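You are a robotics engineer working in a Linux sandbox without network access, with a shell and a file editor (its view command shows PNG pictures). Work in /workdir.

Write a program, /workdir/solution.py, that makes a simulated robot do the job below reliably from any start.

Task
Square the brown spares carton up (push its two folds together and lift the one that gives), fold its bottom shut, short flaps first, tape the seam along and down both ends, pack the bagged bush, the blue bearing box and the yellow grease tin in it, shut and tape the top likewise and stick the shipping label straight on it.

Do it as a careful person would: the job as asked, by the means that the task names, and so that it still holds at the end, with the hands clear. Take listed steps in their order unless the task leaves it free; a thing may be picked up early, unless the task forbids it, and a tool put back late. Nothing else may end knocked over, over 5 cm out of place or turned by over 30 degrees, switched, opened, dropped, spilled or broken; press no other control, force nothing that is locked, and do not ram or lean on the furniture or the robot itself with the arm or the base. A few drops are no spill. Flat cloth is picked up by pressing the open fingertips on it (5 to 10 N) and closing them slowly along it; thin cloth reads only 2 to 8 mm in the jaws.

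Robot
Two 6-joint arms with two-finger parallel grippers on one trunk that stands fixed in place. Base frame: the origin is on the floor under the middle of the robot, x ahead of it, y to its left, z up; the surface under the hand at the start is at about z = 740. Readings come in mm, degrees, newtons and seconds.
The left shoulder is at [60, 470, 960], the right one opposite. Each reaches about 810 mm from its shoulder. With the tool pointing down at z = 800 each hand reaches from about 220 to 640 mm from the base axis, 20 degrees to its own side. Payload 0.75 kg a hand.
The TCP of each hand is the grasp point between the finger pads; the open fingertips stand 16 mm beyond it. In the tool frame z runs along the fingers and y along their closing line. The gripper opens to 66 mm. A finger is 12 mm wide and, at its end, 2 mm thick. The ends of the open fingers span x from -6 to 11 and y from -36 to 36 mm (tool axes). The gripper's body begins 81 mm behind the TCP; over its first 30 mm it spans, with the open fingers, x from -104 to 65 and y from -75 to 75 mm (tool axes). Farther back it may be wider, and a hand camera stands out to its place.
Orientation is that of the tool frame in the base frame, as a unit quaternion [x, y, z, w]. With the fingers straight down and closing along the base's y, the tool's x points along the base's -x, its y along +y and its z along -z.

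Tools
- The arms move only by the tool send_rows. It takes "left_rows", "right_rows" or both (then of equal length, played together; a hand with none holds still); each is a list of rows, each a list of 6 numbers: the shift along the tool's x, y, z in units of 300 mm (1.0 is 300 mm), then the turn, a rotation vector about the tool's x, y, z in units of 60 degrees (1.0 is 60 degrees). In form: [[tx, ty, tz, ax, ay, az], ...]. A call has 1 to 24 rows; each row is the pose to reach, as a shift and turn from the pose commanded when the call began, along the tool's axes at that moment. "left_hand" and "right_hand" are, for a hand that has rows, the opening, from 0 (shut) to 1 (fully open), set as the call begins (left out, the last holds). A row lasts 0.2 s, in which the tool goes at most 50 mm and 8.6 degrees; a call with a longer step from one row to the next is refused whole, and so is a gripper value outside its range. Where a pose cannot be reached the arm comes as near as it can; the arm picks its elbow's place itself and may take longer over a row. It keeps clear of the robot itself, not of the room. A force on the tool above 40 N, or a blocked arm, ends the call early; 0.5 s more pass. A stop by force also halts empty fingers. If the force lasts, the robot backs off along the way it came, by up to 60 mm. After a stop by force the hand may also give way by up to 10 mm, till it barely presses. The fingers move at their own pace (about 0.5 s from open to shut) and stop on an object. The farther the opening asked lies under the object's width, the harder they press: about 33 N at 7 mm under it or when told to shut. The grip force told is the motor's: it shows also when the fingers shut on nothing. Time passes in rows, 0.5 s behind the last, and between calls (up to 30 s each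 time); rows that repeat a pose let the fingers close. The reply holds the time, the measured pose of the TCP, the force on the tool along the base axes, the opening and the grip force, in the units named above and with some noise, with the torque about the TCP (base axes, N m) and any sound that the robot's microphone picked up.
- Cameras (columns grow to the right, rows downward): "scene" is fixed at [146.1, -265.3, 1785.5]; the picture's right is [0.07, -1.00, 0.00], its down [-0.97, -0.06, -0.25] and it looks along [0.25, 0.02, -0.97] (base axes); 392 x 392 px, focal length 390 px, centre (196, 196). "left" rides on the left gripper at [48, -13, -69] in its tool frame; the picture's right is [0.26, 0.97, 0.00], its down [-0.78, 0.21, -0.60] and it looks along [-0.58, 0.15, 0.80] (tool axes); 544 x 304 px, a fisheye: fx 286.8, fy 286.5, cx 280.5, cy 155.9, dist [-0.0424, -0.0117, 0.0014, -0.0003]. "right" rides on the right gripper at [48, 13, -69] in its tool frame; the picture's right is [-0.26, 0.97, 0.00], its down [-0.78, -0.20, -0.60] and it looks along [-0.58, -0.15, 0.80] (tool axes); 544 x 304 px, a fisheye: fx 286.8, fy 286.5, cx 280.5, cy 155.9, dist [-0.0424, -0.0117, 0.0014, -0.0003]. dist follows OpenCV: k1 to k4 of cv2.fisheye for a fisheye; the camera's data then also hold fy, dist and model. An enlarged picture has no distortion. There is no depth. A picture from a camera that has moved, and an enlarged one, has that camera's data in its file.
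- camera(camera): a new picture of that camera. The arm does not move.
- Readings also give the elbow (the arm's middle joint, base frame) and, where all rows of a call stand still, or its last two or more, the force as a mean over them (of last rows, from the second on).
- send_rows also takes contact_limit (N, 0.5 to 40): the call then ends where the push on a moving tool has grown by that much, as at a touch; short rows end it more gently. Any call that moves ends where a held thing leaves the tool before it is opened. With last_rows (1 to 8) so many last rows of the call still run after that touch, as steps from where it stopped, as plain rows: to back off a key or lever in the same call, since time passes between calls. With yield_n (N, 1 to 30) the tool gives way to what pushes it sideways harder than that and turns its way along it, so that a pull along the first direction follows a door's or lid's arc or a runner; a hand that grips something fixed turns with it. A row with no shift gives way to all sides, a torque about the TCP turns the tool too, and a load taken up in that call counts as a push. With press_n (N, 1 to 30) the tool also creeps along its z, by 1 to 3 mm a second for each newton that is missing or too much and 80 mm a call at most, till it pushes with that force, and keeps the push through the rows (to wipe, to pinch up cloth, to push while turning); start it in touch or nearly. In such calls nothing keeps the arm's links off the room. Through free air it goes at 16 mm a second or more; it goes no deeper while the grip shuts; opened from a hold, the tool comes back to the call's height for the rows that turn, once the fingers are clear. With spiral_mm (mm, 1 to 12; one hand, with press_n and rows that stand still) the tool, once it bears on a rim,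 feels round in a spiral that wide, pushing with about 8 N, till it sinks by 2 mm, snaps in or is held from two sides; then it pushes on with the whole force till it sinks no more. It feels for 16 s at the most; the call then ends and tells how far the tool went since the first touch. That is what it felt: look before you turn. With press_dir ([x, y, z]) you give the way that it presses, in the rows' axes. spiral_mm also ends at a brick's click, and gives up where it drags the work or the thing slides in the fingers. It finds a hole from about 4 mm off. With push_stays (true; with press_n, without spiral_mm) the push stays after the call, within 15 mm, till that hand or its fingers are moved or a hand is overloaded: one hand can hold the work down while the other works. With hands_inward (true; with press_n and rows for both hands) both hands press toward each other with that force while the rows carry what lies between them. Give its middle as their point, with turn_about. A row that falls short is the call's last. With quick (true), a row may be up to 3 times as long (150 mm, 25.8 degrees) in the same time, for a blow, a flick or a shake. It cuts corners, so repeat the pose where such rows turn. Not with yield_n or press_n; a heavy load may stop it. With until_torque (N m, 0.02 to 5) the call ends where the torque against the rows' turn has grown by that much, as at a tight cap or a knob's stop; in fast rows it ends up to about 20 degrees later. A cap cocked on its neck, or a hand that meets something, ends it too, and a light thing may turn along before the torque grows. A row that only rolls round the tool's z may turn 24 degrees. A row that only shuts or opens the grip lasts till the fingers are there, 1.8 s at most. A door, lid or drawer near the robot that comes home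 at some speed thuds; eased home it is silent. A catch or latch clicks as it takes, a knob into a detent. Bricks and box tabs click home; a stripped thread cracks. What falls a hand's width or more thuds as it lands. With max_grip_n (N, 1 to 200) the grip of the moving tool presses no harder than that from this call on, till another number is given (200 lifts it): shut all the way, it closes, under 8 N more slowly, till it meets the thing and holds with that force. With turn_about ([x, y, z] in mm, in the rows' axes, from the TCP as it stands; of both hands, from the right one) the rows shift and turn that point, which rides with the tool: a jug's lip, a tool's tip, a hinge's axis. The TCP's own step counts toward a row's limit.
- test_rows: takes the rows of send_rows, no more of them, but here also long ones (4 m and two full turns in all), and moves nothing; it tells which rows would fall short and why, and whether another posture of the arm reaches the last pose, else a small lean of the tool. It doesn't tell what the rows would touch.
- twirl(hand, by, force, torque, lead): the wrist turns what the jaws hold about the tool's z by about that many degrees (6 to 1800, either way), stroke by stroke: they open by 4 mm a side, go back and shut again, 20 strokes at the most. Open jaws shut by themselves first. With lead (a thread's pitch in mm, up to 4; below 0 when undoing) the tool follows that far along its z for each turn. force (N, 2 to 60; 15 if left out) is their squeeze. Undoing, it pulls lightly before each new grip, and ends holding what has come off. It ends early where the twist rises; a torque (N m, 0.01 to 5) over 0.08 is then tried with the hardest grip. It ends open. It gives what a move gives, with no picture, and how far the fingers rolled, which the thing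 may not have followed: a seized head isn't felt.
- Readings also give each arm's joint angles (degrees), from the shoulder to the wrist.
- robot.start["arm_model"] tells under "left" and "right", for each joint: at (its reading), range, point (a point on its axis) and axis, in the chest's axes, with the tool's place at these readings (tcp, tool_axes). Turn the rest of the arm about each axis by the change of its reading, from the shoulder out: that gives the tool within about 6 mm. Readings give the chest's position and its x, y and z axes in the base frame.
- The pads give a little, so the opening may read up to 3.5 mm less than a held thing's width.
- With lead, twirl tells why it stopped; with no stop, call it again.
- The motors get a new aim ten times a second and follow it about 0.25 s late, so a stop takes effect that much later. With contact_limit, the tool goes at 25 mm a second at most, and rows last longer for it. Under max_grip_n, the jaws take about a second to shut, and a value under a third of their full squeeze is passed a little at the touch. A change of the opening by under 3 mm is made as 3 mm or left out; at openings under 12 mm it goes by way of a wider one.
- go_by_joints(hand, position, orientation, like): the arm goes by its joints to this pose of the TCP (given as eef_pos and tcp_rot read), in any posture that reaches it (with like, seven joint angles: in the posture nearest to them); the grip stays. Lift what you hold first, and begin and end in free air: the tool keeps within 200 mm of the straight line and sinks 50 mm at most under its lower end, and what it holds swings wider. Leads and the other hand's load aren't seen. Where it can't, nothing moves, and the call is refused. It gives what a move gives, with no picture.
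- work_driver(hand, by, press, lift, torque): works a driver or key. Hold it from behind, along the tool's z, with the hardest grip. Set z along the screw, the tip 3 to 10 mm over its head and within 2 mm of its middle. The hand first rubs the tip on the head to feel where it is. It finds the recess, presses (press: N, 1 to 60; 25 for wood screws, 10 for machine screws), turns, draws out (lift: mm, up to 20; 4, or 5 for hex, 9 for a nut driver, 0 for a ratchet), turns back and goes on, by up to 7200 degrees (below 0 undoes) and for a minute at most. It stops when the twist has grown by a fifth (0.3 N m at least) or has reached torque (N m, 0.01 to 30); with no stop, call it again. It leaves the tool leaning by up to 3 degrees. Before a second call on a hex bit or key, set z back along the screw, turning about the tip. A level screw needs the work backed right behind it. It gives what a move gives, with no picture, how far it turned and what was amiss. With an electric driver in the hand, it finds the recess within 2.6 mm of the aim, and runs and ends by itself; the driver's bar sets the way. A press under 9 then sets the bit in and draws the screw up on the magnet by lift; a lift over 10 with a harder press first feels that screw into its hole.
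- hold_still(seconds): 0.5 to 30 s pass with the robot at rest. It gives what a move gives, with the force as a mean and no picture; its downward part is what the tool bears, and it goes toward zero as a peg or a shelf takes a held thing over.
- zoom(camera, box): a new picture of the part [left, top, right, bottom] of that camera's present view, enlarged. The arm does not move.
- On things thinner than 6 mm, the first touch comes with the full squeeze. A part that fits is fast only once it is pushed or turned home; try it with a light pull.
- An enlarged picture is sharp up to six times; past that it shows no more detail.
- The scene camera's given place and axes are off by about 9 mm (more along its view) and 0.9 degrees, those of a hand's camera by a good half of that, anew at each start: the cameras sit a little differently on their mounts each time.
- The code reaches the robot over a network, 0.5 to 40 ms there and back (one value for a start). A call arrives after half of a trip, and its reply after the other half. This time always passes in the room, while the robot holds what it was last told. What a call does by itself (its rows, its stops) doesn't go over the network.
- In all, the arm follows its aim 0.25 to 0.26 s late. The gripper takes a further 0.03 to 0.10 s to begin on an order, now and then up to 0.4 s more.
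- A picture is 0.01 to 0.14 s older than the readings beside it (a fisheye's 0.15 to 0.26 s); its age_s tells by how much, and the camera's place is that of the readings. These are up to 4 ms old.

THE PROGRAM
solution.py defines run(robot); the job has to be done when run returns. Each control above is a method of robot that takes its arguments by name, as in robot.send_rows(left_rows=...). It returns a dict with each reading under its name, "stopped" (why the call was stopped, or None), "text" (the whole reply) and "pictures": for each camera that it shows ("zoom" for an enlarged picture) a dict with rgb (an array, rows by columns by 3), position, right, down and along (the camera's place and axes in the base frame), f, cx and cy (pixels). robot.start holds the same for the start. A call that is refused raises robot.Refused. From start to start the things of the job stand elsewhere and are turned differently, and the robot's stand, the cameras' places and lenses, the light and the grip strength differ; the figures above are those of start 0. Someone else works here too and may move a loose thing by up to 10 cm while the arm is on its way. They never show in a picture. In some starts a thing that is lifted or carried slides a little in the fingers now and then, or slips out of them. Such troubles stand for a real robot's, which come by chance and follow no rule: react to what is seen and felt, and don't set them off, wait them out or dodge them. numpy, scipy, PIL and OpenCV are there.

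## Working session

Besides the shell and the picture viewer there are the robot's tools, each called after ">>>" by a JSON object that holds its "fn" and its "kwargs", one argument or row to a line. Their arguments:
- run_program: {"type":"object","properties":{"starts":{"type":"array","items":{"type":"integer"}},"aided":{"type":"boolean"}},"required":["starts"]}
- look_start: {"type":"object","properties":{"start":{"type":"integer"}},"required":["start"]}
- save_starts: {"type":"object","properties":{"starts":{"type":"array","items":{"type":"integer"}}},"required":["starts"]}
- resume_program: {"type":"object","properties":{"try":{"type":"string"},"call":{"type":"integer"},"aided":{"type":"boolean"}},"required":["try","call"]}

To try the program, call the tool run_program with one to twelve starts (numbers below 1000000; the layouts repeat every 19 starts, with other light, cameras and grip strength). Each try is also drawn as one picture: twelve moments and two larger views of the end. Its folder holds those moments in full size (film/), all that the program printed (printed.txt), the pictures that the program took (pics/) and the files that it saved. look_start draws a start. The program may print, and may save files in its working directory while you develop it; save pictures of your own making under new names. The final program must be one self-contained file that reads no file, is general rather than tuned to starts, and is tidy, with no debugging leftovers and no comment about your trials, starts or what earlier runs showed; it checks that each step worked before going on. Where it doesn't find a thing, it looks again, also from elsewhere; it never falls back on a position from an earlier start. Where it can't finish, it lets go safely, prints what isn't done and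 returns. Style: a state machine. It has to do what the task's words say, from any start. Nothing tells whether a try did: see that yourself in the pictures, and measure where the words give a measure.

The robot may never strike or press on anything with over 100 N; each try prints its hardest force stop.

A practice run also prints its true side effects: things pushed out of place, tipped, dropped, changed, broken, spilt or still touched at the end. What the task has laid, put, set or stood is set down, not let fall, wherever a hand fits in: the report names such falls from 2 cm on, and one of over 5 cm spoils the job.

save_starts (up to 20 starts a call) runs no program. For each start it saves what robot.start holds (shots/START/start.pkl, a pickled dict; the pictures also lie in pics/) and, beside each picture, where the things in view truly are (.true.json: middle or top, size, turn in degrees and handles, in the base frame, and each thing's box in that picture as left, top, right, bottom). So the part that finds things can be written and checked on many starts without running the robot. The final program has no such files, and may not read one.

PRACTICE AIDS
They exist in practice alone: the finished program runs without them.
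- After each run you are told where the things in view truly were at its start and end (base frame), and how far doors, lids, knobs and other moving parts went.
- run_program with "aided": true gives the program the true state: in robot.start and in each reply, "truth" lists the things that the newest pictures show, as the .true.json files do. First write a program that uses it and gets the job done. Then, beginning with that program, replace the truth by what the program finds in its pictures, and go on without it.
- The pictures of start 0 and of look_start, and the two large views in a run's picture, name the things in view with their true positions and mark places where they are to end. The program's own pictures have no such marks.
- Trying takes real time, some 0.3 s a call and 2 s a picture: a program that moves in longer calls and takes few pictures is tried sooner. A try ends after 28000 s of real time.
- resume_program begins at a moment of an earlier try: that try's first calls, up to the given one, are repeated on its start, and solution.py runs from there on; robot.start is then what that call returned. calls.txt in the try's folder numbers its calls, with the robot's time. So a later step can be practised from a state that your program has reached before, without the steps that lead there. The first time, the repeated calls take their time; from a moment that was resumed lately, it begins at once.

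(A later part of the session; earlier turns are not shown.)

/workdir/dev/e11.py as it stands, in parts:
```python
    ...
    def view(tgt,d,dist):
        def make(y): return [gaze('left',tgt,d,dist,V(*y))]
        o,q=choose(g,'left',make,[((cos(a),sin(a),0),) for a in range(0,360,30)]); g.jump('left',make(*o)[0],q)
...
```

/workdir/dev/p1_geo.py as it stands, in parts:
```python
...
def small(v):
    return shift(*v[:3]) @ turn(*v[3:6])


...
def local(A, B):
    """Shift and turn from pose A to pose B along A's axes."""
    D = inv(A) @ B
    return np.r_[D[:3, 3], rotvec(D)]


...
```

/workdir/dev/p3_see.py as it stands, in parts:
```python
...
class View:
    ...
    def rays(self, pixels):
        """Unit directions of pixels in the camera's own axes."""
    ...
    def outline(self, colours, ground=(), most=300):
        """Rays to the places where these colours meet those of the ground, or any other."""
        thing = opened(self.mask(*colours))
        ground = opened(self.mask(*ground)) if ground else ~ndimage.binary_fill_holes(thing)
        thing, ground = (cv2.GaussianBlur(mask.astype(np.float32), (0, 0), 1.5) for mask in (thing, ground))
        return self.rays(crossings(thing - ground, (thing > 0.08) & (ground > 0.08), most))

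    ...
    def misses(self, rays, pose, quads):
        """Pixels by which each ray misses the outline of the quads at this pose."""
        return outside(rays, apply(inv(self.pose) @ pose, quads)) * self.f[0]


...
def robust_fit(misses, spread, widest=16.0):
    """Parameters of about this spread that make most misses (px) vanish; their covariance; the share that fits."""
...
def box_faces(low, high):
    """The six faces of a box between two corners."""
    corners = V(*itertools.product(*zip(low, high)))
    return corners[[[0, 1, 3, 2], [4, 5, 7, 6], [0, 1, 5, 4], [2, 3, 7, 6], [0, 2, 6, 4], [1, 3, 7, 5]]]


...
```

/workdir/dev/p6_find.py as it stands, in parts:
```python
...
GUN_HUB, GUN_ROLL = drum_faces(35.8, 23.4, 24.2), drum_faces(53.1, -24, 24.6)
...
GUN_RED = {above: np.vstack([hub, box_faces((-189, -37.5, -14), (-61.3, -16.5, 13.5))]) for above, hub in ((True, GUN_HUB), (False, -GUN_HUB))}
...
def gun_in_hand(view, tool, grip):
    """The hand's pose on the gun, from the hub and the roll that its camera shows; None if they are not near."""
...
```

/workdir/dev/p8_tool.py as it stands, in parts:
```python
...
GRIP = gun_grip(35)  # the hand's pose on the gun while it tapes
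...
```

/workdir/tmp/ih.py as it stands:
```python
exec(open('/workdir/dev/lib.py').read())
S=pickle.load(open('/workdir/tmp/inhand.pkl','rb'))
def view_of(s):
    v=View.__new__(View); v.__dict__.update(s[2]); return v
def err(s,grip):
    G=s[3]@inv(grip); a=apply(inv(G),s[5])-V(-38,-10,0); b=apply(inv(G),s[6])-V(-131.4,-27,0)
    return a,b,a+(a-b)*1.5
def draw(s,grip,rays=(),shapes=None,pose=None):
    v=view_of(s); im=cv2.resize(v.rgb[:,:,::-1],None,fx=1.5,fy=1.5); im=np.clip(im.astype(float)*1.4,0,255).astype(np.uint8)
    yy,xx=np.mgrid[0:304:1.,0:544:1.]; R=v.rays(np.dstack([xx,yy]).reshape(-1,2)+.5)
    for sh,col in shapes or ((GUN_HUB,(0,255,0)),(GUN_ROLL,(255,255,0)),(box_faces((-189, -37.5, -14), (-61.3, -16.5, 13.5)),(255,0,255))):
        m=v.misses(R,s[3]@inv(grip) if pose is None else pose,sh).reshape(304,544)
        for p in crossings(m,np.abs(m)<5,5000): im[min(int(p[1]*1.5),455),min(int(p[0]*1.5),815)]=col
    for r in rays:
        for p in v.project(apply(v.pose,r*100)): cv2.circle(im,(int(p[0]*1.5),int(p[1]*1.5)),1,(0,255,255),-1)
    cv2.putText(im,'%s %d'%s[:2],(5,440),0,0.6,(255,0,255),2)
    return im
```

```bash
cd /workdir; cat > tmp/ih2.py <<'E'
exec(open('/workdir/tmp/ih.py').read())
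def fit2(view, tool, grip, dbg=False):
    outlines = (view.outline(['red'], most=3000), GUN_RED[True]), (view.outline(['tape', 'card'], ['mat', 'pale'], 3000), GUN_ROLL)
    parts = [(rays[np.abs(view.misses(rays, tool @ inv(grip), shape)) < 50][:150], shape) for rays, shape in outlines]
    if len(parts[0][0]) < 50: return None,0,parts
    change, _, share = robust_fit(lambda v: np.concatenate([view.misses(rays, tool @ small(v) @ inv(grip), shape) for rays, shape in parts]),
                                  (4, 1.5, 3, 1, 8, 1.5), 30)
    return grip @ inv(small(change)),share,parts
if __name__=='__main__':
  E1=[];E2=[]
  for s in S:
    v=view_of(s); old=gun_in_hand(v,s[3],GRIP); new,share,parts=fit2(v,s[3],GRIP)
    a,b,r=err(s,GRIP)
    print(s[0][-11:],s[1],'nom',r.round(),'old',None if old is None else err(s,old)[2].round(),'new',None if new is None else (err(s,new)[2].round(),local(GRIP,new).round()),'%.2f'%share,[len(p[0]) for p in parts])
E
python3 tmp/ih2.py | sed 's/array//g'
```

```text
/070_start0 184 nom [2. 2. 3.] old [1. 4. 4.] new (([1., 1., 4.]), ([-1., -1., -1., -0.,  0.,  1.])) 0.40 [150, 150]
/070_start0 408 nom [  2.   5. -37.] old None new (([10.,  7., 11.]), ([ 9., -0.,  1., -0., 14., -1.])) 0.12 [150, 150]
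/070_start0 475 nom [ 6.  4. -1.] old [4. 6. 2.] new (([ 3., 10.,  1.]), ([ 0.,  2., -1.,  0.,  1., -3.])) 0.33 [150, 150]
070_start13 182 nom [  1.   7. -15.] old [ 3.  9. -3.] new (([ 2.,  6., -1.]), ([ 1., -2., -0., -0.,  4.,  1.])) 0.41 [150, 150]
070_start13 351 nom [ -15.    5. -103.] old None new (([ -3.,  10., -85.]), ([ 6., -1.,  1.,  1.,  5., -1.])) 0.21 [150, 150]
/070_start3 176 nom [ -1.   4. -37.] old [2. 7. 1.] new (([1., 3., 4.]), ([ 1., -1., -0., -1., 13., -0.])) 0.33 [150, 150]
/070_start5 183 nom [ 1.  1. -9.] old [-0. -0.  4.] new (([-1., -0.,  3.]), ([-2., -1., -1.,  0.,  4.,  1.])) 0.31 [150, 150]
/070_start5 429 nom [ -0.   2. -36.] old [1. 4. 3.] new (([-0.,  2.,  1.]), ([-3., -2.,  1.,  0., 13.,  1.])) 0.41 [150, 150]
/070_start7 202 nom [-0.  0. -4.] old [ 1. -0.  2.] new (([1., 2., 1.]), ([ 2.,  1.,  2.,  1.,  2., -0.])) 0.41 [150, 150]
/070_start7 416 nom [ 2. -3. -9.] old [4. 2. 3.] new (([ 4.,  5., -2.]), ([ 3., -1.,  3.,  1.,  2., -2.])) 0.23 [150, 150]
/073_start1 233 nom [  1.   2. -41.] old [ 2.  7. -3.] new (([ 2.,  6., -9.]), ([ 2.,  0., -4.,  0.,  9., -2.])) 0.29 [150, 150]
073_start11 192 nom [-0.  7. -7.] old [ 2.  8. -4.] new (([ 3.,  7., -3.]), ([ 4., -0., -1., -2.,  1., -1.])) 0.32 [150, 150]
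073_start11 425 nom [  3.   5. -10.] old [ 4.  8. -7.] new (([ 3., 11., -5.]), ([ 2.,  0.,  2.,  1.,  2., -2.])) 0.35 [150, 150]
073_start16 230 nom [-1.  3. -4.] old [ 1.  0. -2.] new (([ 1.,  0., -1.]), ([ 1., -1.,  1., -0.,  1.,  1.])) 0.46 [150, 150]
073_start17 217 nom [  3.  -0. -10.] old [ 1. -1.  5.] new (([ 1., -3.,  5.]), ([-3., -2., -1., -0.,  5.,  2.])) 0.47 [150, 150]
073_start17 462 nom [7. 3. 3.] old [6. 6. 7.] new (([4., 4., 4.]), ([-3., -2.,  0.,  1.,  1.,  1.])) 0.36 [150, 150]
/073_start2 230 nom [ 1.  6. -4.] old [3. 7. 5.] new (([2., 8., 1.]), ([ 2., -1., -0., -1.,  2., -2.])) 0.31 [150, 150]
/073_start4 213 nom [  2.  -3. -12.] old [ 1. -0. -8.] new (([ 1.,  3., -6.]), ([ 0.,  1.,  2.,  1.,  2., -1.])) 0.42 [150, 150]
/073_start4 494 nom [  3.  -3. -11.] old [ 4.  3. -3.] new (([ 2.,  0., -7.]), ([-1., -1., -1., -1.,  2., -1.])) 0.31 [150, 150]
/073_start4 583 nom [  2.  -1. -12.] old [ 1.  1. -9.] new (([ 1., -0., -7.]), ([-1., -1., -0., -0.,  2., -0.])) 0.27 [150, 150]
/073_start6 193 nom [ 5.  6. -2.] old [ 7.  9. 10.] new (([4., 6., 2.]), ([-1., -2.,  1., -0.,  2.,  0.])) 0.36 [150, 150]
/073_start6 282 nom [ 5.  3. -9.] old [6. 7. 5.] new (([ 6.,  9., -0.]), ([ 2.,  0.,  1., -1.,  3., -3.])) 0.29 [150, 150]
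/073_start6 531 nom [ 3.  3. -8.] old [ 4.  6. -1.] new (([ 6.,  1., 10.]), ([ 4., -0.,  1., -1.,  6., -0.])) 0.14 [150, 150]
/073_start8 263 nom [  2.  -1. -36.] old [-0.  1.  3.] new (([-0., -0.,  2.]), ([-4., -2., -1.,  0., 13.,  0.])) 0.38 [150, 150]
/073_start9 185 nom [  2.   6. -23.] old [0. 7. 5.] new (([ 1.,  9., -2.]), ([ 3., -0., -5., -1.,  5., -2.])) 0.29 [150, 150]
/073_start9 459 nom [ -3.   7. -37.] old None new (([  5.,  11., -14.]), ([10., -1., -2.,  1.,  5., -0.])) 0.11 [150, 150]
/073_start9 537 nom [ 2.  6. -0.] old [ 5. 10.  6.] new (([3., 6., 2.]), ([ 1., -2., -1., -1.,  0.,  0.])) 0.29 [150, 150]
/074_start8 265 nom [  4.  -1. -35.] old [ 1.  3. -3.] new (([-0., -2.,  5.]), ([-6., -2., -1., -0., 14.,  1.])) 0.45 [150, 150]
075_start20 209 nom [-0.  2.  1.] old [ 2.  2. -0.] new (([ 2., -1.,  2.]), ([ 1., -1.,  1., -1.,  0.,  1.])) 0.37 [150, 150]
075_start20 538 nom [-1.  3. -1.] old [ 2.  1. -1.] new (([ 2.,  1., -1.]), ([ 1., -1.,  2., -0.,  0.,  1.])) 0.38 [150, 150]
075_start21 235 nom [ 4.  4. -3.] old [ 3.  2. -3.] new (([ 3.,  2., -2.]), ([-1., -0., -1., -0.,  0.,  1.])) 0.42 [150, 150]
075_start21 481 nom [ 5.  2. -6.] old [ 2.  2. -4.] new (([ 2., -1., -3.]), ([-2., -1., -3., -1.,  1.,  1.])) 0.42 [150, 150]
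075_start22 185 nom [ -0.   1. -18.] old [1. 4. 5.] new (([0., 0., 7.]), ([ 0., -2.,  0.,  0.,  8.,  1.])) 0.46 [150, 150]
075_start22 452 nom [ 0.  4. -6.] old [1. 7. 3.] new (([1., 5., 3.]), ([ 0., -2.,  0.,  0.,  3.,  0.])) 0.37 [150, 150]
075_start22 531 nom [2. 4. 5.] old [5. 8. 8.] new (([3., 8., 4.]), ([ 0., -2.,  2.,  0.,  0., -0.])) 0.31 [150, 150]
075_start29 231 nom [ 0.  1. -3.] old [ 0.  2. -4.] new (([ 1., -1., -3.]), ([-0., -2., -0., -0.,  0.,  1.])) 0.48 [150, 150]
075_start29 357 nom [ 2.  0. -6.] old [ 2.  0. -4.] new (([ 2., -1., -4.]), ([-0., -2., -0., -0.,  0.,  1.])) 0.42 [150, 150]
075_start30 191 nom [ 3.  9. -2.] old [ 2. 10. -2.] new (([ 3.,  6., -0.]), ([-1., -2., -0., -1.,  1.,  1.])) 0.44 [150, 150]
075_start31 215 nom [  8.   1. -24.] old [ 6.  4. -7.] new (([  6.,   5., -10.]), ([-2., -1., -1.,  0.,  4., -1.])) 0.27 [150, 150]
075_start32 176 nom [  6.   8. -11.] old [ 5. 12. -3.] new (([ 5., 11., -3.]), ([-1., -2.,  1.,  0.,  3., -0.])) 0.38 [150, 150]
075_start32 443 nom [  2.   4. -26.] old [ 3. 11. -6.] new (([  2.,  14., -10.]), ([ 2., -1.,  0.,  1.,  5., -3.])) 0.28 [150, 150]
075_start32 550 nom [ 2.  4. -7.] old [ 2.  8. -6.] new (([ 2., 10., -5.]), ([ 1., -1.,  2.,  1.,  1., -1.])) 0.29 [150, 150]
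075_start36 294 nom [ 6.  0. -1.] old [1. 3. 4.] new (([1., 3., 6.]), ([-3., -1., -2.,  1.,  2., -0.])) 0.40 [150, 150]
075_start36 567 nom [3. 3. 3.] old [4. 9. 9.] new (([ 2., 12.,  6.]), ([ 0., -0.,  3.,  1.,  2., -2.])) 0.26 [150, 150]
075_start36 675 nom [4. 3. 1.] old [3. 8. 4.] new (([ 2.,  8., 11.]), ([-1., -0.,  3.,  1.,  4., -1.])) 0.33 [150, 150]
075_start37 235 nom [ 4. -0. -1.] old [ 3. -1.  4.] new (([3., 2., 5.]), ([ 1.,  1., -2., -1.,  2., -2.])) 0.39 [150, 150]
91_start130 233 nom [ 6.  3. -6.] old [ 2.  5. -1.] new (([ 2.,  3., -1.]), ([ 0.,  1., -5., -2.,  1., -2.])) 0.39 [150, 150]
91_start130 495 nom [ 6.  2. -5.] old [ 5.  2. -3.] new (([ 5.,  1., -2.]), ([-1., -1., -1., -1.,  1.,  0.])) 0.32 [150, 150]
91_start135 249 nom [  1.  -1. -42.] old [3. 1. 0.] new (([ 3., -1., -4.]), ([ 1.,  1., -3., -1., 12., -1.])) 0.32 [150, 150]
91_start135 339 nom [  4.   1. -43.] old None new (([  6.,   6., -10.]), ([ 2.,  1., -3.,  1., 10., -2.])) 0.22 [150, 150]
91_start135 364 nom [  0.   1. -42.] old [ 2.  4. -3.] new (([ 2.,  1., -4.]), ([-1., -1., -1., -0., 12.,  0.])) 0.30 [150, 150]
091_start26 198 nom [ 3.  0. -3.] old [ 4.  0. -1.] new (([ 4., -2., -2.]), ([-1., -1.,  0., -0.,  0.,  1.])) 0.42 [150, 150]
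091_start26 478 nom [ 3.  1. -6.] old [ 4.  7. -5.] new (([ 3.,  9., -4.]), ([ 1., -0.,  4.,  1.,  2., -3.])) 0.25 [150, 150]
091_start26 603 nom [ 3. -1. -4.] old [6. 5. 4.] new (([ 1., -0., -5.]), ([-2., -2., -0.,  0., -0.,  1.])) 0.32 [150, 150]
091_start29 273 nom [ 2.  0. -6.] old [ 2.  3. -1.] new (([ 2.,  0., -1.]), ([ 0., -2., -0.,  0.,  1.,  1.])) 0.46 [150, 150]
091_start30 189 nom [ 3.  6. -6.] old [ 3.  7. -2.] new (([ 2.,  8., -2.]), ([-0.,  1.,  0.,  0.,  1., -1.])) 0.36 [150, 150]
091_start30 441 nom [ 5.  5. -5.] old [ 5.  6. -2.] new (([ 4.,  9., -3.]), ([ 0.,  1.,  2.,  1.,  1., -1.])) 0.39 [150, 150]
091_start34 298 nom [  3.   1. -36.] old None new (([ 3.,  3., -4.]), ([ 2.,  0., -5.,  0.,  9., -1.])) 0.33 [150, 150]
091_start34 325 nom [  2.   3. -36.] old None new (([ 3.,  3., -0.]), ([ 0., -1., -2.,  0., 11.,  1.])) 0.31 [150, 150]
091_start34 352 nom [ -0.   2. -39.] old None new (([ 4.,  4., -5.]), ([ 5.,  0., -3., -0.,  9., -1.])) 0.31 [150, 150]
091_start37 301 nom [  5.   2. -12.] old [2. 5. 3.] new (([3., 8., 3.]), ([-0., -0., -1., -0.,  5., -2.])) 0.31 [150, 150]
```

```bash
cd /workdir; cat > tmp/ih3.py <<'E'
exec(open('/workdir/tmp/ih.py').read())
HANDLE_BOX=box_faces((-189, -37.5, -14), (-61.3, -16.5, 13.5))
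def fit3(view, tool, grip):
    outlines = ((view.outline(['red'], most=3000), GUN_HUB), (view.outline(['red'], ['tape', 'card'], 3000), HANDLE_BOX),
                (view.outline(['tape', 'card'], ['mat', 'pale'], 3000), GUN_ROLL))
    parts = [(rays[np.abs(view.misses(rays, tool @ inv(grip), shape)) < 45][:100], shape) for rays, shape in outlines]
    change, _, share = robust_fit(lambda v: np.concatenate([view.misses(rays, tool @ small(v) @ inv(grip), shape) for rays, shape in parts]),
                                  (4, 1.5, 3, 1, 8, 1.5), 30)
    return grip @ inv(small(change)),share,parts
E
python3 - <<'E'
exec(open('/workdir/tmp/ih3.py').read())
pick=[s for s in S if (s[0][-5:],s[1]) in (('rt135',339),('art34',298),('tart6',531),('tart0',408),('art26',478),('tart9',459))]
ims=[]
for s in pick:
    g,sh,parts=fit3(view_of(s),s[3],GRIP); ims.append(draw(s,g,[p[0] for p in parts])); print(s[:2],err(s,g)[2],sh)
cv2.imwrite('/workdir/tmp/a.png',np.vstack([np.hstack(ims[i:i+2]) for i in (0,2,4)]))
E
```

```text
('s/070_start0', 408) [ 9.9  3.5 11.4] 0.06796116504854369
('s/073_start6', 531) [ 3.3  1.5 16.4] 0.49603174603174605
('s/073_start9', 459) [  5.3   7.  -45.3] 0.06
('091_start135', 339) [ 3.3  0.6 -2.6] 0.5654450261780105
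('/091_start26', 478) [ 1.6 -3.2 -3.4] 0.5186440677966102
('/091_start34', 298) [2.3 1.9 5. ] 0.38
```

View /workdir/tmp/a.png

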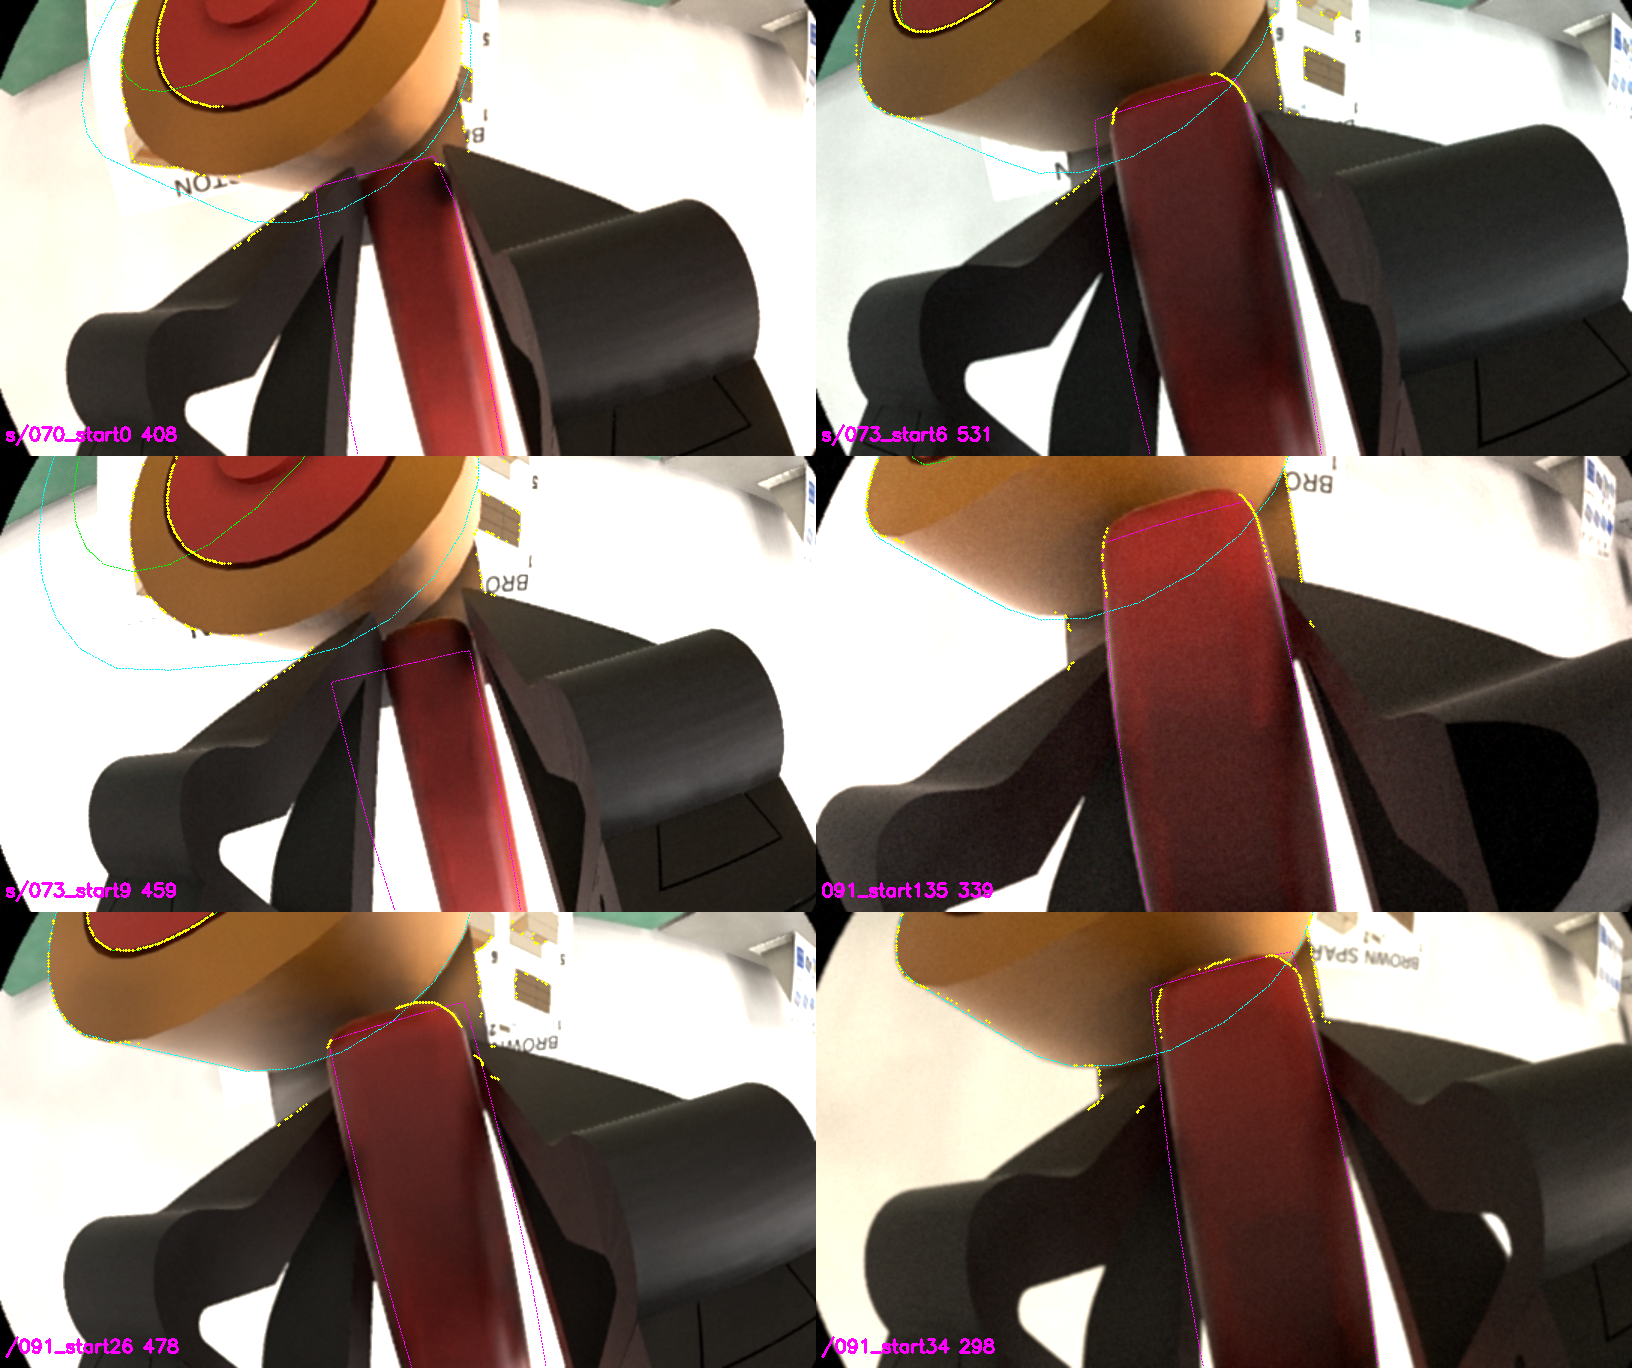

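```bash
cd /workdir; cat > tmp/ih4.py <<'E'
exec(open('/workdir/tmp/ih3.py').read())
O=[]
for s in S:
    v=view_of(s); red=v.outline(['red'], most=3000)
    O.append((v,dict(hub=(red,GUN_HUB),end=(v.outline(['red'], ['tape', 'card'], 3000),HANDLE_BOX),sides=(red,HANDLE_BOX),
       roll=(v.outline(['tape', 'card'], ['mat', 'pale'], 3000), GUN_ROLL),roll2=(v.outline(['tape', 'card'], ['mat', 'pale','white'], 3000), GUN_ROLL),
       roll3=(v.outline(['tape'], ['mat', 'pale'], 3000), GUN_ROLL))))
slid=[norm(err(s,GRIP)[1])>22 for s in S]
def run(counts,prior,near=45,widest=30):
    E=[];SH=[]
    for s,(v,o) in zip(S,O):
        parts=[(o[k][0][np.abs(v.misses(o[k][0],s[3]@inv(GRIP),o[k][1]))<near][:n],o[k][1]) for k,n in counts.items()]
        ch,_,sh=robust_fit(lambda x: np.concatenate([v.misses(r,s[3]@small(x)@inv(GRIP),q) for r,q in parts]),prior,widest)
        E.append(err(s,GRIP@inv(small(ch)))[2]); SH.append(sh)
    E=np.array(E);SH=np.array(SH); ok=~np.array(slid)
    print(counts,prior,'mean',E[ok].mean(0),'sd',E[ok].std(0),'max',np.abs(E[ok]).max(0),'share ok',np.sort(SH[ok])[:4]*100,'slid',SH[~ok]*100,flush=True)
P=(4,1.5,3,1,8,1.5)
run(dict(hub=100,roll=100),P)
run(dict(hub=100,roll=100),(4,1.5,3,1,5,0.7))
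run(dict(hub=100,roll=100,end=20),(4,1.5,3,1,6,0.7))
run(dict(hub=100,roll=100,sides=50),(4,1.5,3,1,6,0.7))
run(dict(hub=100,roll=100,sides=50),(4,2.5,3,0.5,6,0.5))
run(dict(hub=100,roll3=100,sides=50),(4,2.5,3,0.5,6,0.5))
run(dict(hub=100,roll=100,sides=100),(4,2.5,3,0.5,6,0.5))
E
timeout 550 python3 tmp/ih4.py
```

```text
{'hub': 100, 'roll': 100} (4, 1.5, 3, 1, 8, 1.5) mean [ 3.   4.6 -0.9] sd [ 2.4  3.6 11.4] max [11.1 12.9 78.5] share ok [ 3.5 19.  19.  25. ] slid [7.5 6. ]
{'hub': 100, 'roll': 100} (4, 1.5, 3, 1, 5, 0.7) mean [ 2.9  4.7 -2.5] sd [ 2.3  3.3 11.3] max [11.2 12.5 78.6] share ok [ 3.  4. 17. 26.] slid [6.5 5.5]
{'hub': 100, 'roll': 100, 'end': 20} (4, 1.5, 3, 1, 6, 0.7) mean [ 2.4  3.  -1.4] sd [ 1.4  3.2 11.1] max [ 5.4 11.6 79.6] share ok [10.5 34.2 41.7 46.7] slid [10.2  5. ]
{'hub': 100, 'roll': 100, 'sides': 50} (4, 1.5, 3, 1, 6, 0.7) mean [ 2.3  2.9 -2.6] sd [ 1.7  3.3 11.6] max [ 7.5 10.7 78.9] share ok [ 6.4  8.   9.6 32.7] slid [11.2  9.2]
{'hub': 100, 'roll': 100, 'sides': 50} (4, 2.5, 3, 0.5, 6, 0.5) mean [ 2.5  2.7 -2. ] sd [ 1.7  3.  11.8] max [ 7.7 10.  78.5] share ok [ 5.3  6.4 10.4 27.3] slid [10.  10.8]
{'hub': 100, 'roll3': 100, 'sides': 50} (4, 2.5, 3, 0.5, 6, 0.5) mean [ 0.7  1.  -3.6] sd [ 2.7  3.  15. ] max [11.1  7.3 93.5] share ok [ 6.8 10.1 18.7 24. ] slid [8.8 5.2]
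{'hub': 100, 'roll': 100, 'sides': 100} (4, 2.5, 3, 0.5, 6, 0.5) mean [ 2.1  2.1 -2.4] sd [ 1.7  3.  11.8] max [ 7.2  8.6 83.8] share ok [12.  12.6 19.3 26. ] slid [14. 16.]
```

```bash
cd /workdir; sed -i '/^run(/d' tmp/ih4.py; sed -i 's/slid=\[norm(err(s,GRIP)\[1\])>22 for s in S\]/slid=[norm(err(s,GRIP)[0])>24 for s in S]/' tmp/ih4.py; cat >> tmp/ih4.py <<'E'
run(dict(hub=100,roll=100,end=20),(4,1.5,3,1,6,0.7))
run(dict(hub=100,roll=100,end=20),(4,2.5,3,0.5,5,0.5))
run(dict(hub=100,roll=100,end=10),(4,2.5,3,0.5,5,0.5))
run(dict(hub=100,roll=100,end=40),(4,2.5,3,0.5,5,0.5))
run(dict(hub=100,roll=100,end=20),(4,2.5,2,0.5,4,0.3))
E
timeout 550 python3 tmp/ih4.py; sed -n '/== tape #478/,/== check_tape/p' runs/091_start26/log.txt | cut -c1-170; grep -E "TAPE|ASTRAY|TROUBLE" runs/091_start26/log.txt | cut -c1-200
```

```text
{'hub': 100, 'roll': 100, 'end': 20} (4, 1.5, 3, 1, 6, 0.7) mean [ 2.5  2.9 -0. ] sd [1.4 3.  4.2] max [ 5.4 10.5 10. ] share ok [34.2 41.7 46.7 51.4] slid [10.2 10.5  5. ]
{'hub': 100, 'roll': 100, 'end': 20} (4, 2.5, 3, 0.5, 5, 0.5) mean [2.6 2.8 0.5] sd [1.5 2.9 4.1] max [ 6.9 10.3 10.8] share ok [40.  40.8 48.3 51.8] slid [10.7 10.9  5. ]
{'hub': 100, 'roll': 100, 'end': 10} (4, 2.5, 3, 0.5, 5, 0.5) mean [2.9 3.3 0.2] sd [1.7 2.9 4.7] max [ 7.8 10.3 12.1] share ok [27.3 30.9 44.8 45.5] slid [10.7  7.6  5. ]
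{'hub': 100, 'roll': 100, 'end': 40} (4, 2.5, 3, 0.5, 5, 0.5) mean [2.4 2.1 0.6] sd [1.4 2.8 4. ] max [5.8 8.6 9.1] share ok [37.9 47.9 48.6 48.8] slid [10.7 14.2  5. ]
{'hub': 100, 'roll': 100, 'end': 20} (4, 2.5, 2, 0.5, 4, 0.3) mean [2.4 3.2 0.1] sd [1.4 2.9 4.5] max [ 5.6 10.3 17.8] share ok [36.7 41.7 42.3 45. ] slid [10.2 11.4  8.5]
== tape #478 t 766
   gun in hand: roller [-2.8 -6.5  1.5] [-1.  -1.6  5.   2.2  1.4 -0.6]
   INHAND mid [ 5.1 -0.1 -6.3] handle [ 6.1 -5.  -7. ] roller~ [ 3.6  7.3 -5.3] w 21.8 33.1
# 483 [-165.7  -57.   -50. ] [0. 0.] roller [   0.8 -167.4  -55.3] w 21.8 felt -0.3 L [ -3.  97. 122.]
# 484 [-141.7  -57.   -50. ] [0. 0.] roller [  -0.8 -142.5  -56.1] w 21.8 felt -0.4 L [ -3.  97. 122.]
# 485 [-135.7  -57.   -50. ] [5. 0.] roller [  -0.6 -134.1  -56.2] w 21.8 felt 4.2 L [ -3.  97. 122.]
# 486 [-135.7  -57.   -50. ] [6.4 0. ] roller [  -1.7 -134.   -56.8] w 21.8 felt 5.1 L [ -3.  97. 121.]
# 487 [-135.7  -40.   -50. ] [6.4 0. ] roller [  -2.6 -133.8  -43.7] w 21.8 felt 5.5 L [ -3.  97. 122.]
# 488 [-135.7  -20.   -50. ] [6.4 0. ] roller [  -3.  -133.7  -22.4] w 21.8 felt 6.1 L [ -3.  97. 122.]
# 489 [-135.7   -4.   -50. ] [6.4 0. ] roller [  -1.8 -133.4   -4.1] w 21.8 felt 5.3 L [ -3.  97. 122.]
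# 492 [-106.6   19.    10. ] [0. 0.] roller [   0.2 -106.3   22. ] w 21.8 felt -0.1 L [ -3.  97. 122.]
# 493 [-106.6   14.    10. ] [ 1. -9.] roller [  -2.4 -104.2   12.8] w 21.8 felt 0.3 L [ -3.  97. 122.]
# 494 [-75.   12.8  14. ] [ 0. -9.] roller [ -3.1 -79.9  10.9] w 21.8 felt 1.5 L [ -3.  97. 122.]
# 495 [-30.   10.9  17. ] [ 0. -9.] roller [ -1.2 -35.8  10.4] w 21.8 felt 2.3 L [ -3.  97. 122.]
# 496 [10.  10.4 18. ] [ 0. -9.] roller [-0.6  3.1 10. ] w 21.8 felt -2.6 L [ -3.  97. 122.]
# 501 [50. 10. 20.] [ 0. -9.] roller [-1.3 42.8  9.6] w 21.8 felt -3.0 L [ 68.  95. 121.]
# 502 [90.   9.6 22. ] [ 0. -9.] roller [-0.1 82.8  9.7] w 21.8 felt -4.0 L [ 68.  95. 121.]
# 503 [126.4   9.7  22. ] [ 0. -9.] roller [ -1.  122.1   9.9] w 21.8 felt -3.4 L [ 67.  95. 121.]
# 504 [126.4  14.   26. ] [0. 0.] roller [ -1.1 128.5  16.1] w 21.8 felt -0.0 L [ 67.  95. 121.]
# 506 [139.1 -14.   63. ] [0. 0.] roller [ -1.2 143.9  -6.2] w 21.8 felt -2.1 L [ 68.  95. 121.]
# 507 [133.1 -14.   63. ] [-5.  0.] roller [ -2.8 141.5  -4.7] w 21.8 felt 1.2 L [ 68.  95. 121.]
# 508 [128.1 -14.   63. ] [-5.  0.] roller [ -3.1 138.8  -4.1] w 21.8 felt 0.9 L [ 68.  95. 121.]
# 509 [123.1 -14.   63. ] [-5.  0.] roller [ -3.4 137.5  -3.7] w 21.8 felt 3.1 L [ 68.  95. 121.]
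# 510 [123.1 -14.   63. ] [-7.5  0. ] roller [ -2.  127.   -3.4] w 21.8 felt 1.4 L [ 68.  95. 121.]
# 511 [118.1 -14.   63. ] [-7.5  0. ] roller [ -3.2 119.1  -3.3] w 21.8 felt 2.5 L [ 68.  95. 121.]
# 512 [118.1 -30.   63. ] [-10.   0.] roller [ -1.1 114.   -4.7] w 21.8 felt -3.0 L [ 68.  95. 121.]
# 513 [113.1 -30.   63. ] [-10.   0.] roller [ -1.1 102.5  -5.2] w 21.8 felt -4.6 L [ 68.  95. 121.]
# 514 [108.1 -30.   63. ] [-10.   0.] roller [ -0.6 101.6  -5.4] w 21.8 felt -2.8 L [ 68.  95. 121.]
# 515 [103.1 -30.   63. ] [-10.   0.] roller [-1.4 98.6 -5.4] w 21.8 felt -2.7 L [ 68.  95. 121.]
# 516 [ 98.1 -30.   63. ] [-10.   0.] roller [  3.7  69.5 -14.2] w 21.8 felt 0.6 L [ 66. 104.  95.]
# 517 [ 93.1 -45.   63. ] [-10.   0.] roller [  2.   64.2 -32.4] w 21.8 felt 0.8 L [ 66. 104.  95.]
# 518 [ 88.1 -45.   63. ] [-10.   0.] roller [ -1.   59.1 -35.2] w 21.8 felt 1.0 L [ 67. 104.  93.]
# 519 [ 83.1 -45.   63. ] [-10.   0.] roller [ -1.5  54.3 -38.1] w 21.8 felt 0.6 L [ 66. 105.  93.]
# 520 [ 78.1 -45.   63. ] [-10.   0.] roller [ -2.4  48.6 -38.3] w 21.8 felt 0.7 L [ 66. 105.  93.]
# 521 [ 73.1 -45.   63. ] [-10.   0.] roller [ -3.3  44.1 -37.7] w 21.8 felt 0.6 L [ 66. 105.  93.]
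# 522 [ 68.1 -57.   63. ] [-10.   0.] roller [ -2.6  38.9 -48.2] w 21.8 felt 0.8 L [ 66. 105.  93.]
# 523 [ 63.1 -57.   63. ] [-10.   0.] roller [ -3.8  32.5 -49.7] w 21.8 felt 1.0 L [ 66. 105.  92.]
# 524 [ 58.1 -57.   63. ] [-10.   0.] roller [ -4.7  29.3 -49.6] w 21.8 felt 0.7 L [ 66. 105.  91.]
# 525 [ 53.1 -57.   63. ] [-10.   0.] roller [ -4.1  24.  -48.7] w 21.8 felt 0.9 L [ 66. 105.  91.]
# 526 [ 48.1 -57.   63. ] [-10.   0.] roller [ -3.5  17.6 -48.9] w 21.8 felt 0.9 L [ 66. 105.  91.]
# 528 [146.5 -52.   22. ] [-3.  0.] roller [  0.5 130.9 -51.7] w 21.8 felt -0.1 L [ 66. 106.  89.]
# 529 [164.5 -52.   45. ] [0. 0.] roller [ -0.5 166.3 -50.1] w 21.8 felt -0.3 L [ 66. 106.  89.]
# 530 [170.5  50.   30. ] [0. 0.] roller [ -1.  170.5  48.7] w 21.8 felt -0.4 L [ 66. 106.  89.]
# 531 [-190.7   45.     0. ] [0. 0.] roller [   0.6 -195.2   47.4] w 21.8 felt 0.0 L [ 66. 106.  88.]
   gun after [ 0.6 -1.1  5.7  1.   0.7 -1.6]
== return_gun #532 t 867
#540 down r p [ 419 -596  760] e [-0.9  0.1  1.5] F [-1  0 -2] w 21.8 q [-30  26 134 110  24  31]
== check_tape #544 t 893
TAPE [100. 100. 100.]
TROUBLE pack the jaws missed the blue bearing box | expect:117 < grasp_item:1908 < carry:2164 < pack:2428
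ASTRAY [  17.2 -133.4    0.     0.     0.     1.3] 0
TAPE [100.   0. 100.]
TROUBLE tape the roller does not meet the carton's end | expect:117 < on_wall:1815 < run:1849 < tape:2364
TAPE [100.   0. 100.]
TAPE [100.   0. 100.]
```

```bash
cd /workdir; python3 - <<'E'
import glob,re,numpy as np
for d in sorted(glob.glob('runs/07[35]_*')+glob.glob('runs/091_*')):
    L=open(d+'/log.txt').read()
    for blk in L.split('== tape #')[1:]:
        R=[(np.array(a.split(),float),np.array(f.split(),float),np.array(r.split(),float),float(w),float(ft)) for a,f,r,w,ft in re.findall(r'# \d+ \[(.*?)\] \[(.*?)\] roller \[(.*?)\] w (\S+) felt (\S+)',blk.split('\n== ')[0])]
        W=[r for r in R if r[0][2]>=55 and r[0][0]>0]
        top=[r[2][2] for r in R if r[1][1]==-9 and r[0][0]>0]
        t=re.search(r'TAPE (\[.*\])',L[L.index('== tape #'+blk[:4]):])
        if W: print(d[5:].replace('_start',':'),blk[:3],'top %.0f'%np.median(top),'l%d'%W[0][0][2],' '.join('%d>%.0f/%.0f/%.0f'%(r[0][1],r[2][2],r[2][1],r[4]) for r in W[:9]),t and t.group(1).replace('.','').replace('100','+'))
E
```

```text
073:1 233 top 12 l59 -14>-13/141/0 -14>-16/135/3 -30>-24/133/3 -45>-42/133/3 -57>-54/132/3 [+   909 + ]
073:11 192 top 8 l59 -14>-11/140/-0 -14>-16/134/4 -30>-26/132/4 -45>-42/131/4 -57>-54/131/4 [+ + +]
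073:11 425 top 6 l59 -14>-11/140/-1 -14>-17/137/4 -14>-15/134/4 -14>-14/130/5 -30>-23/124/4 -45>-37/124/4 -57>-50/124/4 [+ + +]
073:16 230 top 10 l59 -14>-14/137/-1 -14>-19/134/5 -14>-18/133/4 -14>-17/130/5 -30>-29/128/5 -45>-42/127/5 -57>-53/126/5 [+ + +]
073:17 217 top 11 l59 -14>-15/138/-1 -14>-19/134/5 -14>-18/132/5 -14>-19/131/5 -14>-17/129/6 -30>-26/125/4 -45>-43/125/4 -57>-53/125/5 [+  +   909]
073:17 462 top 13 l59 -14>-12/147/2 -14>-17/139/5 -14>-17/138/5 -30>-26/136/5 -45>-40/136/5 -57>-52/136/5 [+  +   909]
073:2 230 top 10 l59 -14>-12/140/1 -14>-16/136/5 -14>-16/134/6 -30>-25/132/6 -45>-42/132/5 -45>-43/131/5 -45>-45/130/5 -57>-53/130/5 [+ + +]
073:4 213 top 13 l59 -14>-15/143/0 -14>-19/140/5 -14>-19/139/5 -30>-30/136/5 -45>-43/136/5 -57>-58/136/5 [+ + +]
073:4 583 top 11 l59 -14>-12/143/0 -14>-18/139/5 -30>-30/138/5 -30>-30/138/5 -30>-31/135/5 -45>-43/135/4 -57>-55/131/4 [+ + +]
073:6 282 top 14 l59 -14>-15/147/2 -14>-21/144/5 -30>-28/142/5 -45>-46/142/6 -57>-58/141/5 [+   909 + ]
073:6 607 top 9 l59 -14>-12/142/0 -14>-18/140/4 -14>-17/138/5 -14>-16/136/5 -30>-26/133/5 -45>-41/133/5 -57>-54/133/5 [+ + +]
073:8 263 top 11 l59 -14>-13/138/-0 -14>-15/131/4 -30>-22/130/3 -45>-42/129/3 -57>-53/129/3 [+   0   0]
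073:9 185 top 8 l59 -14>-9/145/1 -14>-14/140/6 -30>-26/137/6 -45>-39/137/5 -57>-51/137/5 [+  +   182]
073:9 537 top 8 l59 -14>-10/142/-0 -14>-18/139/5 -30>-29/137/4 -30>-30/136/5 -45>-40/134/4 -57>-52/134/5 [+ + +]
075:20 209 top 10 l71 -14>-12/139/0 -14>-19/136/6 -30>-29/136/5 -45>-42/135/5 -45>-43/135/5 -57>-54/135/4 -57>-56/132/5 [+ + +]
075:20 538 top 13 l63 -14>-11/140/1 -14>-19/137/6 -30>-28/136/6 -45>-42/136/5 -57>-55/136/5 [+  +   909]
075:21 235 top 9 l63 -14>-13/137/-0 -14>-17/134/5 -30>-26/134/5 -30>-30/132/6 -45>-42/131/6 -57>-52/131/5 [+ + +]
075:21 481 top 8 l59 -14>-13/138/-0 -14>-19/136/5 -30>-31/134/5 -30>-31/134/5 -30>-32/133/5 -45>-42/131/4 -45>-43/131/6 -57>-53/130/6 [+ + +]
075:22 185 top 11 l71 -14>-11/141/-0 -14>-17/138/4 -14>-16/138/6 -30>-24/136/5 -45>-39/136/4 -45>-42/136/5 -57>-51/135/5 [+ + +]
075:22 531 top 10 l67 -14>-14/141/1 -14>-19/138/5 -30>-29/137/5 -45>-44/137/5 -57>-56/136/5 [+ + +]
075:29 357 top 9 l71 -14>-13/144/-1 -14>-19/137/3 -14>-18/137/5 -30>-26/136/4 -30>-27/136/5 -45>-42/136/5 -57>-54/135/6 [+ + +]
075:30 191 top 9 l71 -14>-10/140/-0 -14>-18/136/4 -14>-17/134/5 -30>-27/131/4 -45>-41/130/5 -57>-52/130/5 [+ + +]
075:31 215 top 12 l71 -14>-15/142/0 -14>-20/139/6 -30>-30/138/5 -30>-32/138/4 -30>-33/133/4 -30>-33/133/5 -45>-41/131/4 -45>-44/128/4 -45>-44/127/5 [+ + +]
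075:32 176 top 9 l71 -14>-12/142/0 -14>-16/138/4 -14>-16/137/4 -30>-25/134/5 -45>-40/134/5 -57>-52/133/4 [+ + +]
075:32 443 top 10 l63 -14>-5/140/-3 -14>-4/138/1 -14>-5/131/1 -14>-4/129/2 -14>-4/122/1 -14>-3/120/1 [+   0 +]
075:32 550 top 7 l63 -14>-11/139/-0 -14>-16/133/4 -30>-26/132/3 -45>-40/131/3 -57>-53/131/4 [+ + +]
075:36 294 top 11 l67 -14>-14/139/0 -14>-21/136/6 -30>-29/135/4 -30>-32/134/6 -45>-46/133/6 -57>-56/133/4 [+ + +]
075:36 567 top 12 l59 -14>4/131/-10 -14>2/111/-8 -14>1/106/-7 -14>2/100/-7 -14>2/95/-8 -14>2/90/-7 [+   0 +]
075:36 675 top 14 l67 -14>4/132/-9 -14>4/110/-9 -14>4/105/-8 -14>4/100/-8 -14>4/94/-9 -14>4/89/-8 [+   0 +]
075:36 771 top 9 l67 -14>-10/140/0 -14>-16/137/6 -30>-26/136/5 -30>-27/135/6 -45>-42/134/5 -57>-53/134/5 [+ + +]
075:37 235 top 11 l71 -14>-11/138/-0 -14>-16/134/4 -30>-28/132/5 -45>-40/132/3 -57>-54/133/4 [+ + +]
091:130 233 top 9 l71 -14>-13/138/0 -14>-21/135/6 -30>-29/133/4 -30>-31/130/4 -30>-32/130/5 -45>-42/129/5 -45>-43/127/4 -45>-44/117/5 -45>-45/116/5 [ 898 +  + ]
091:130 495 top 9 l63 -14>-14/136/-0 -14>-21/134/4 -14>-19/132/5 -30>-29/130/5 -45>-43/130/5 -57>-54/130/4 [ 915 +  + ]
091:135 791 top 6 l63 -14>-14/137/0 -14>-15/130/4 -14>-14/123/6 -30>-26/123/4 -45>-39/123/4 -57>-52/123/4 [+ + +]
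091:26 198 top 10 l71 -14>-13/141/-1 -14>-17/139/6 -30>-28/138/5 -30>-30/138/5 -45>-42/138/5 -57>-54/138/5 -57>-56/137/5 [+ + +]
091:26 478 top 10 l63 -14>-6/144/-2 -14>-5/142/1 -14>-4/139/1 -14>-4/138/3 -14>-3/127/1 -14>-3/119/2 -30>-5/114/-3 -30>-5/102/-5 -30>-5/102/-3 [+   0 +]
091:26 603 top 12 l67 -14>2/138/-8 -14>3/113/-8 -14>3/108/-8 -14>3/102/-8 -14>3/96/-8 -14>3/92/-8 [+   0 +]
091:26 697 top 10 l67 -14>-6/144/-2 -14>-5/142/1 -14>-4/140/2 -14>-4/139/3 -14>4/100/-3 -14>3/87/-5 -30>0/82/-12 -30>-0/75/-13 -30>-0/70/-14 [+   0 +]
091:29 273 top 10 l71 -14>-11/143/0 -14>-16/142/6 -30>-25/141/4 -30>-28/140/6 -45>-40/139/6 -57>-52/139/6 [+ + +]
091:30 189 top 9 l71 -14>-12/138/0 -14>-16/134/4 -14>-15/132/5 -30>-27/131/5 -45>-42/130/4 -57>-53/129/5 [+ + +]
091:30 441 top 7 l67 -14>-9/138/-0 -14>-14/135/4 -14>-13/132/5 -30>-25/130/4 -45>-40/129/4 -57>-52/128/4 [+ + +]
091:37 301 top 12 l71 -14>-11/141/1 -14>-17/137/4 -30>-27/136/4 -45>-41/135/5 -57>-53/135/5 [+ + +]
```

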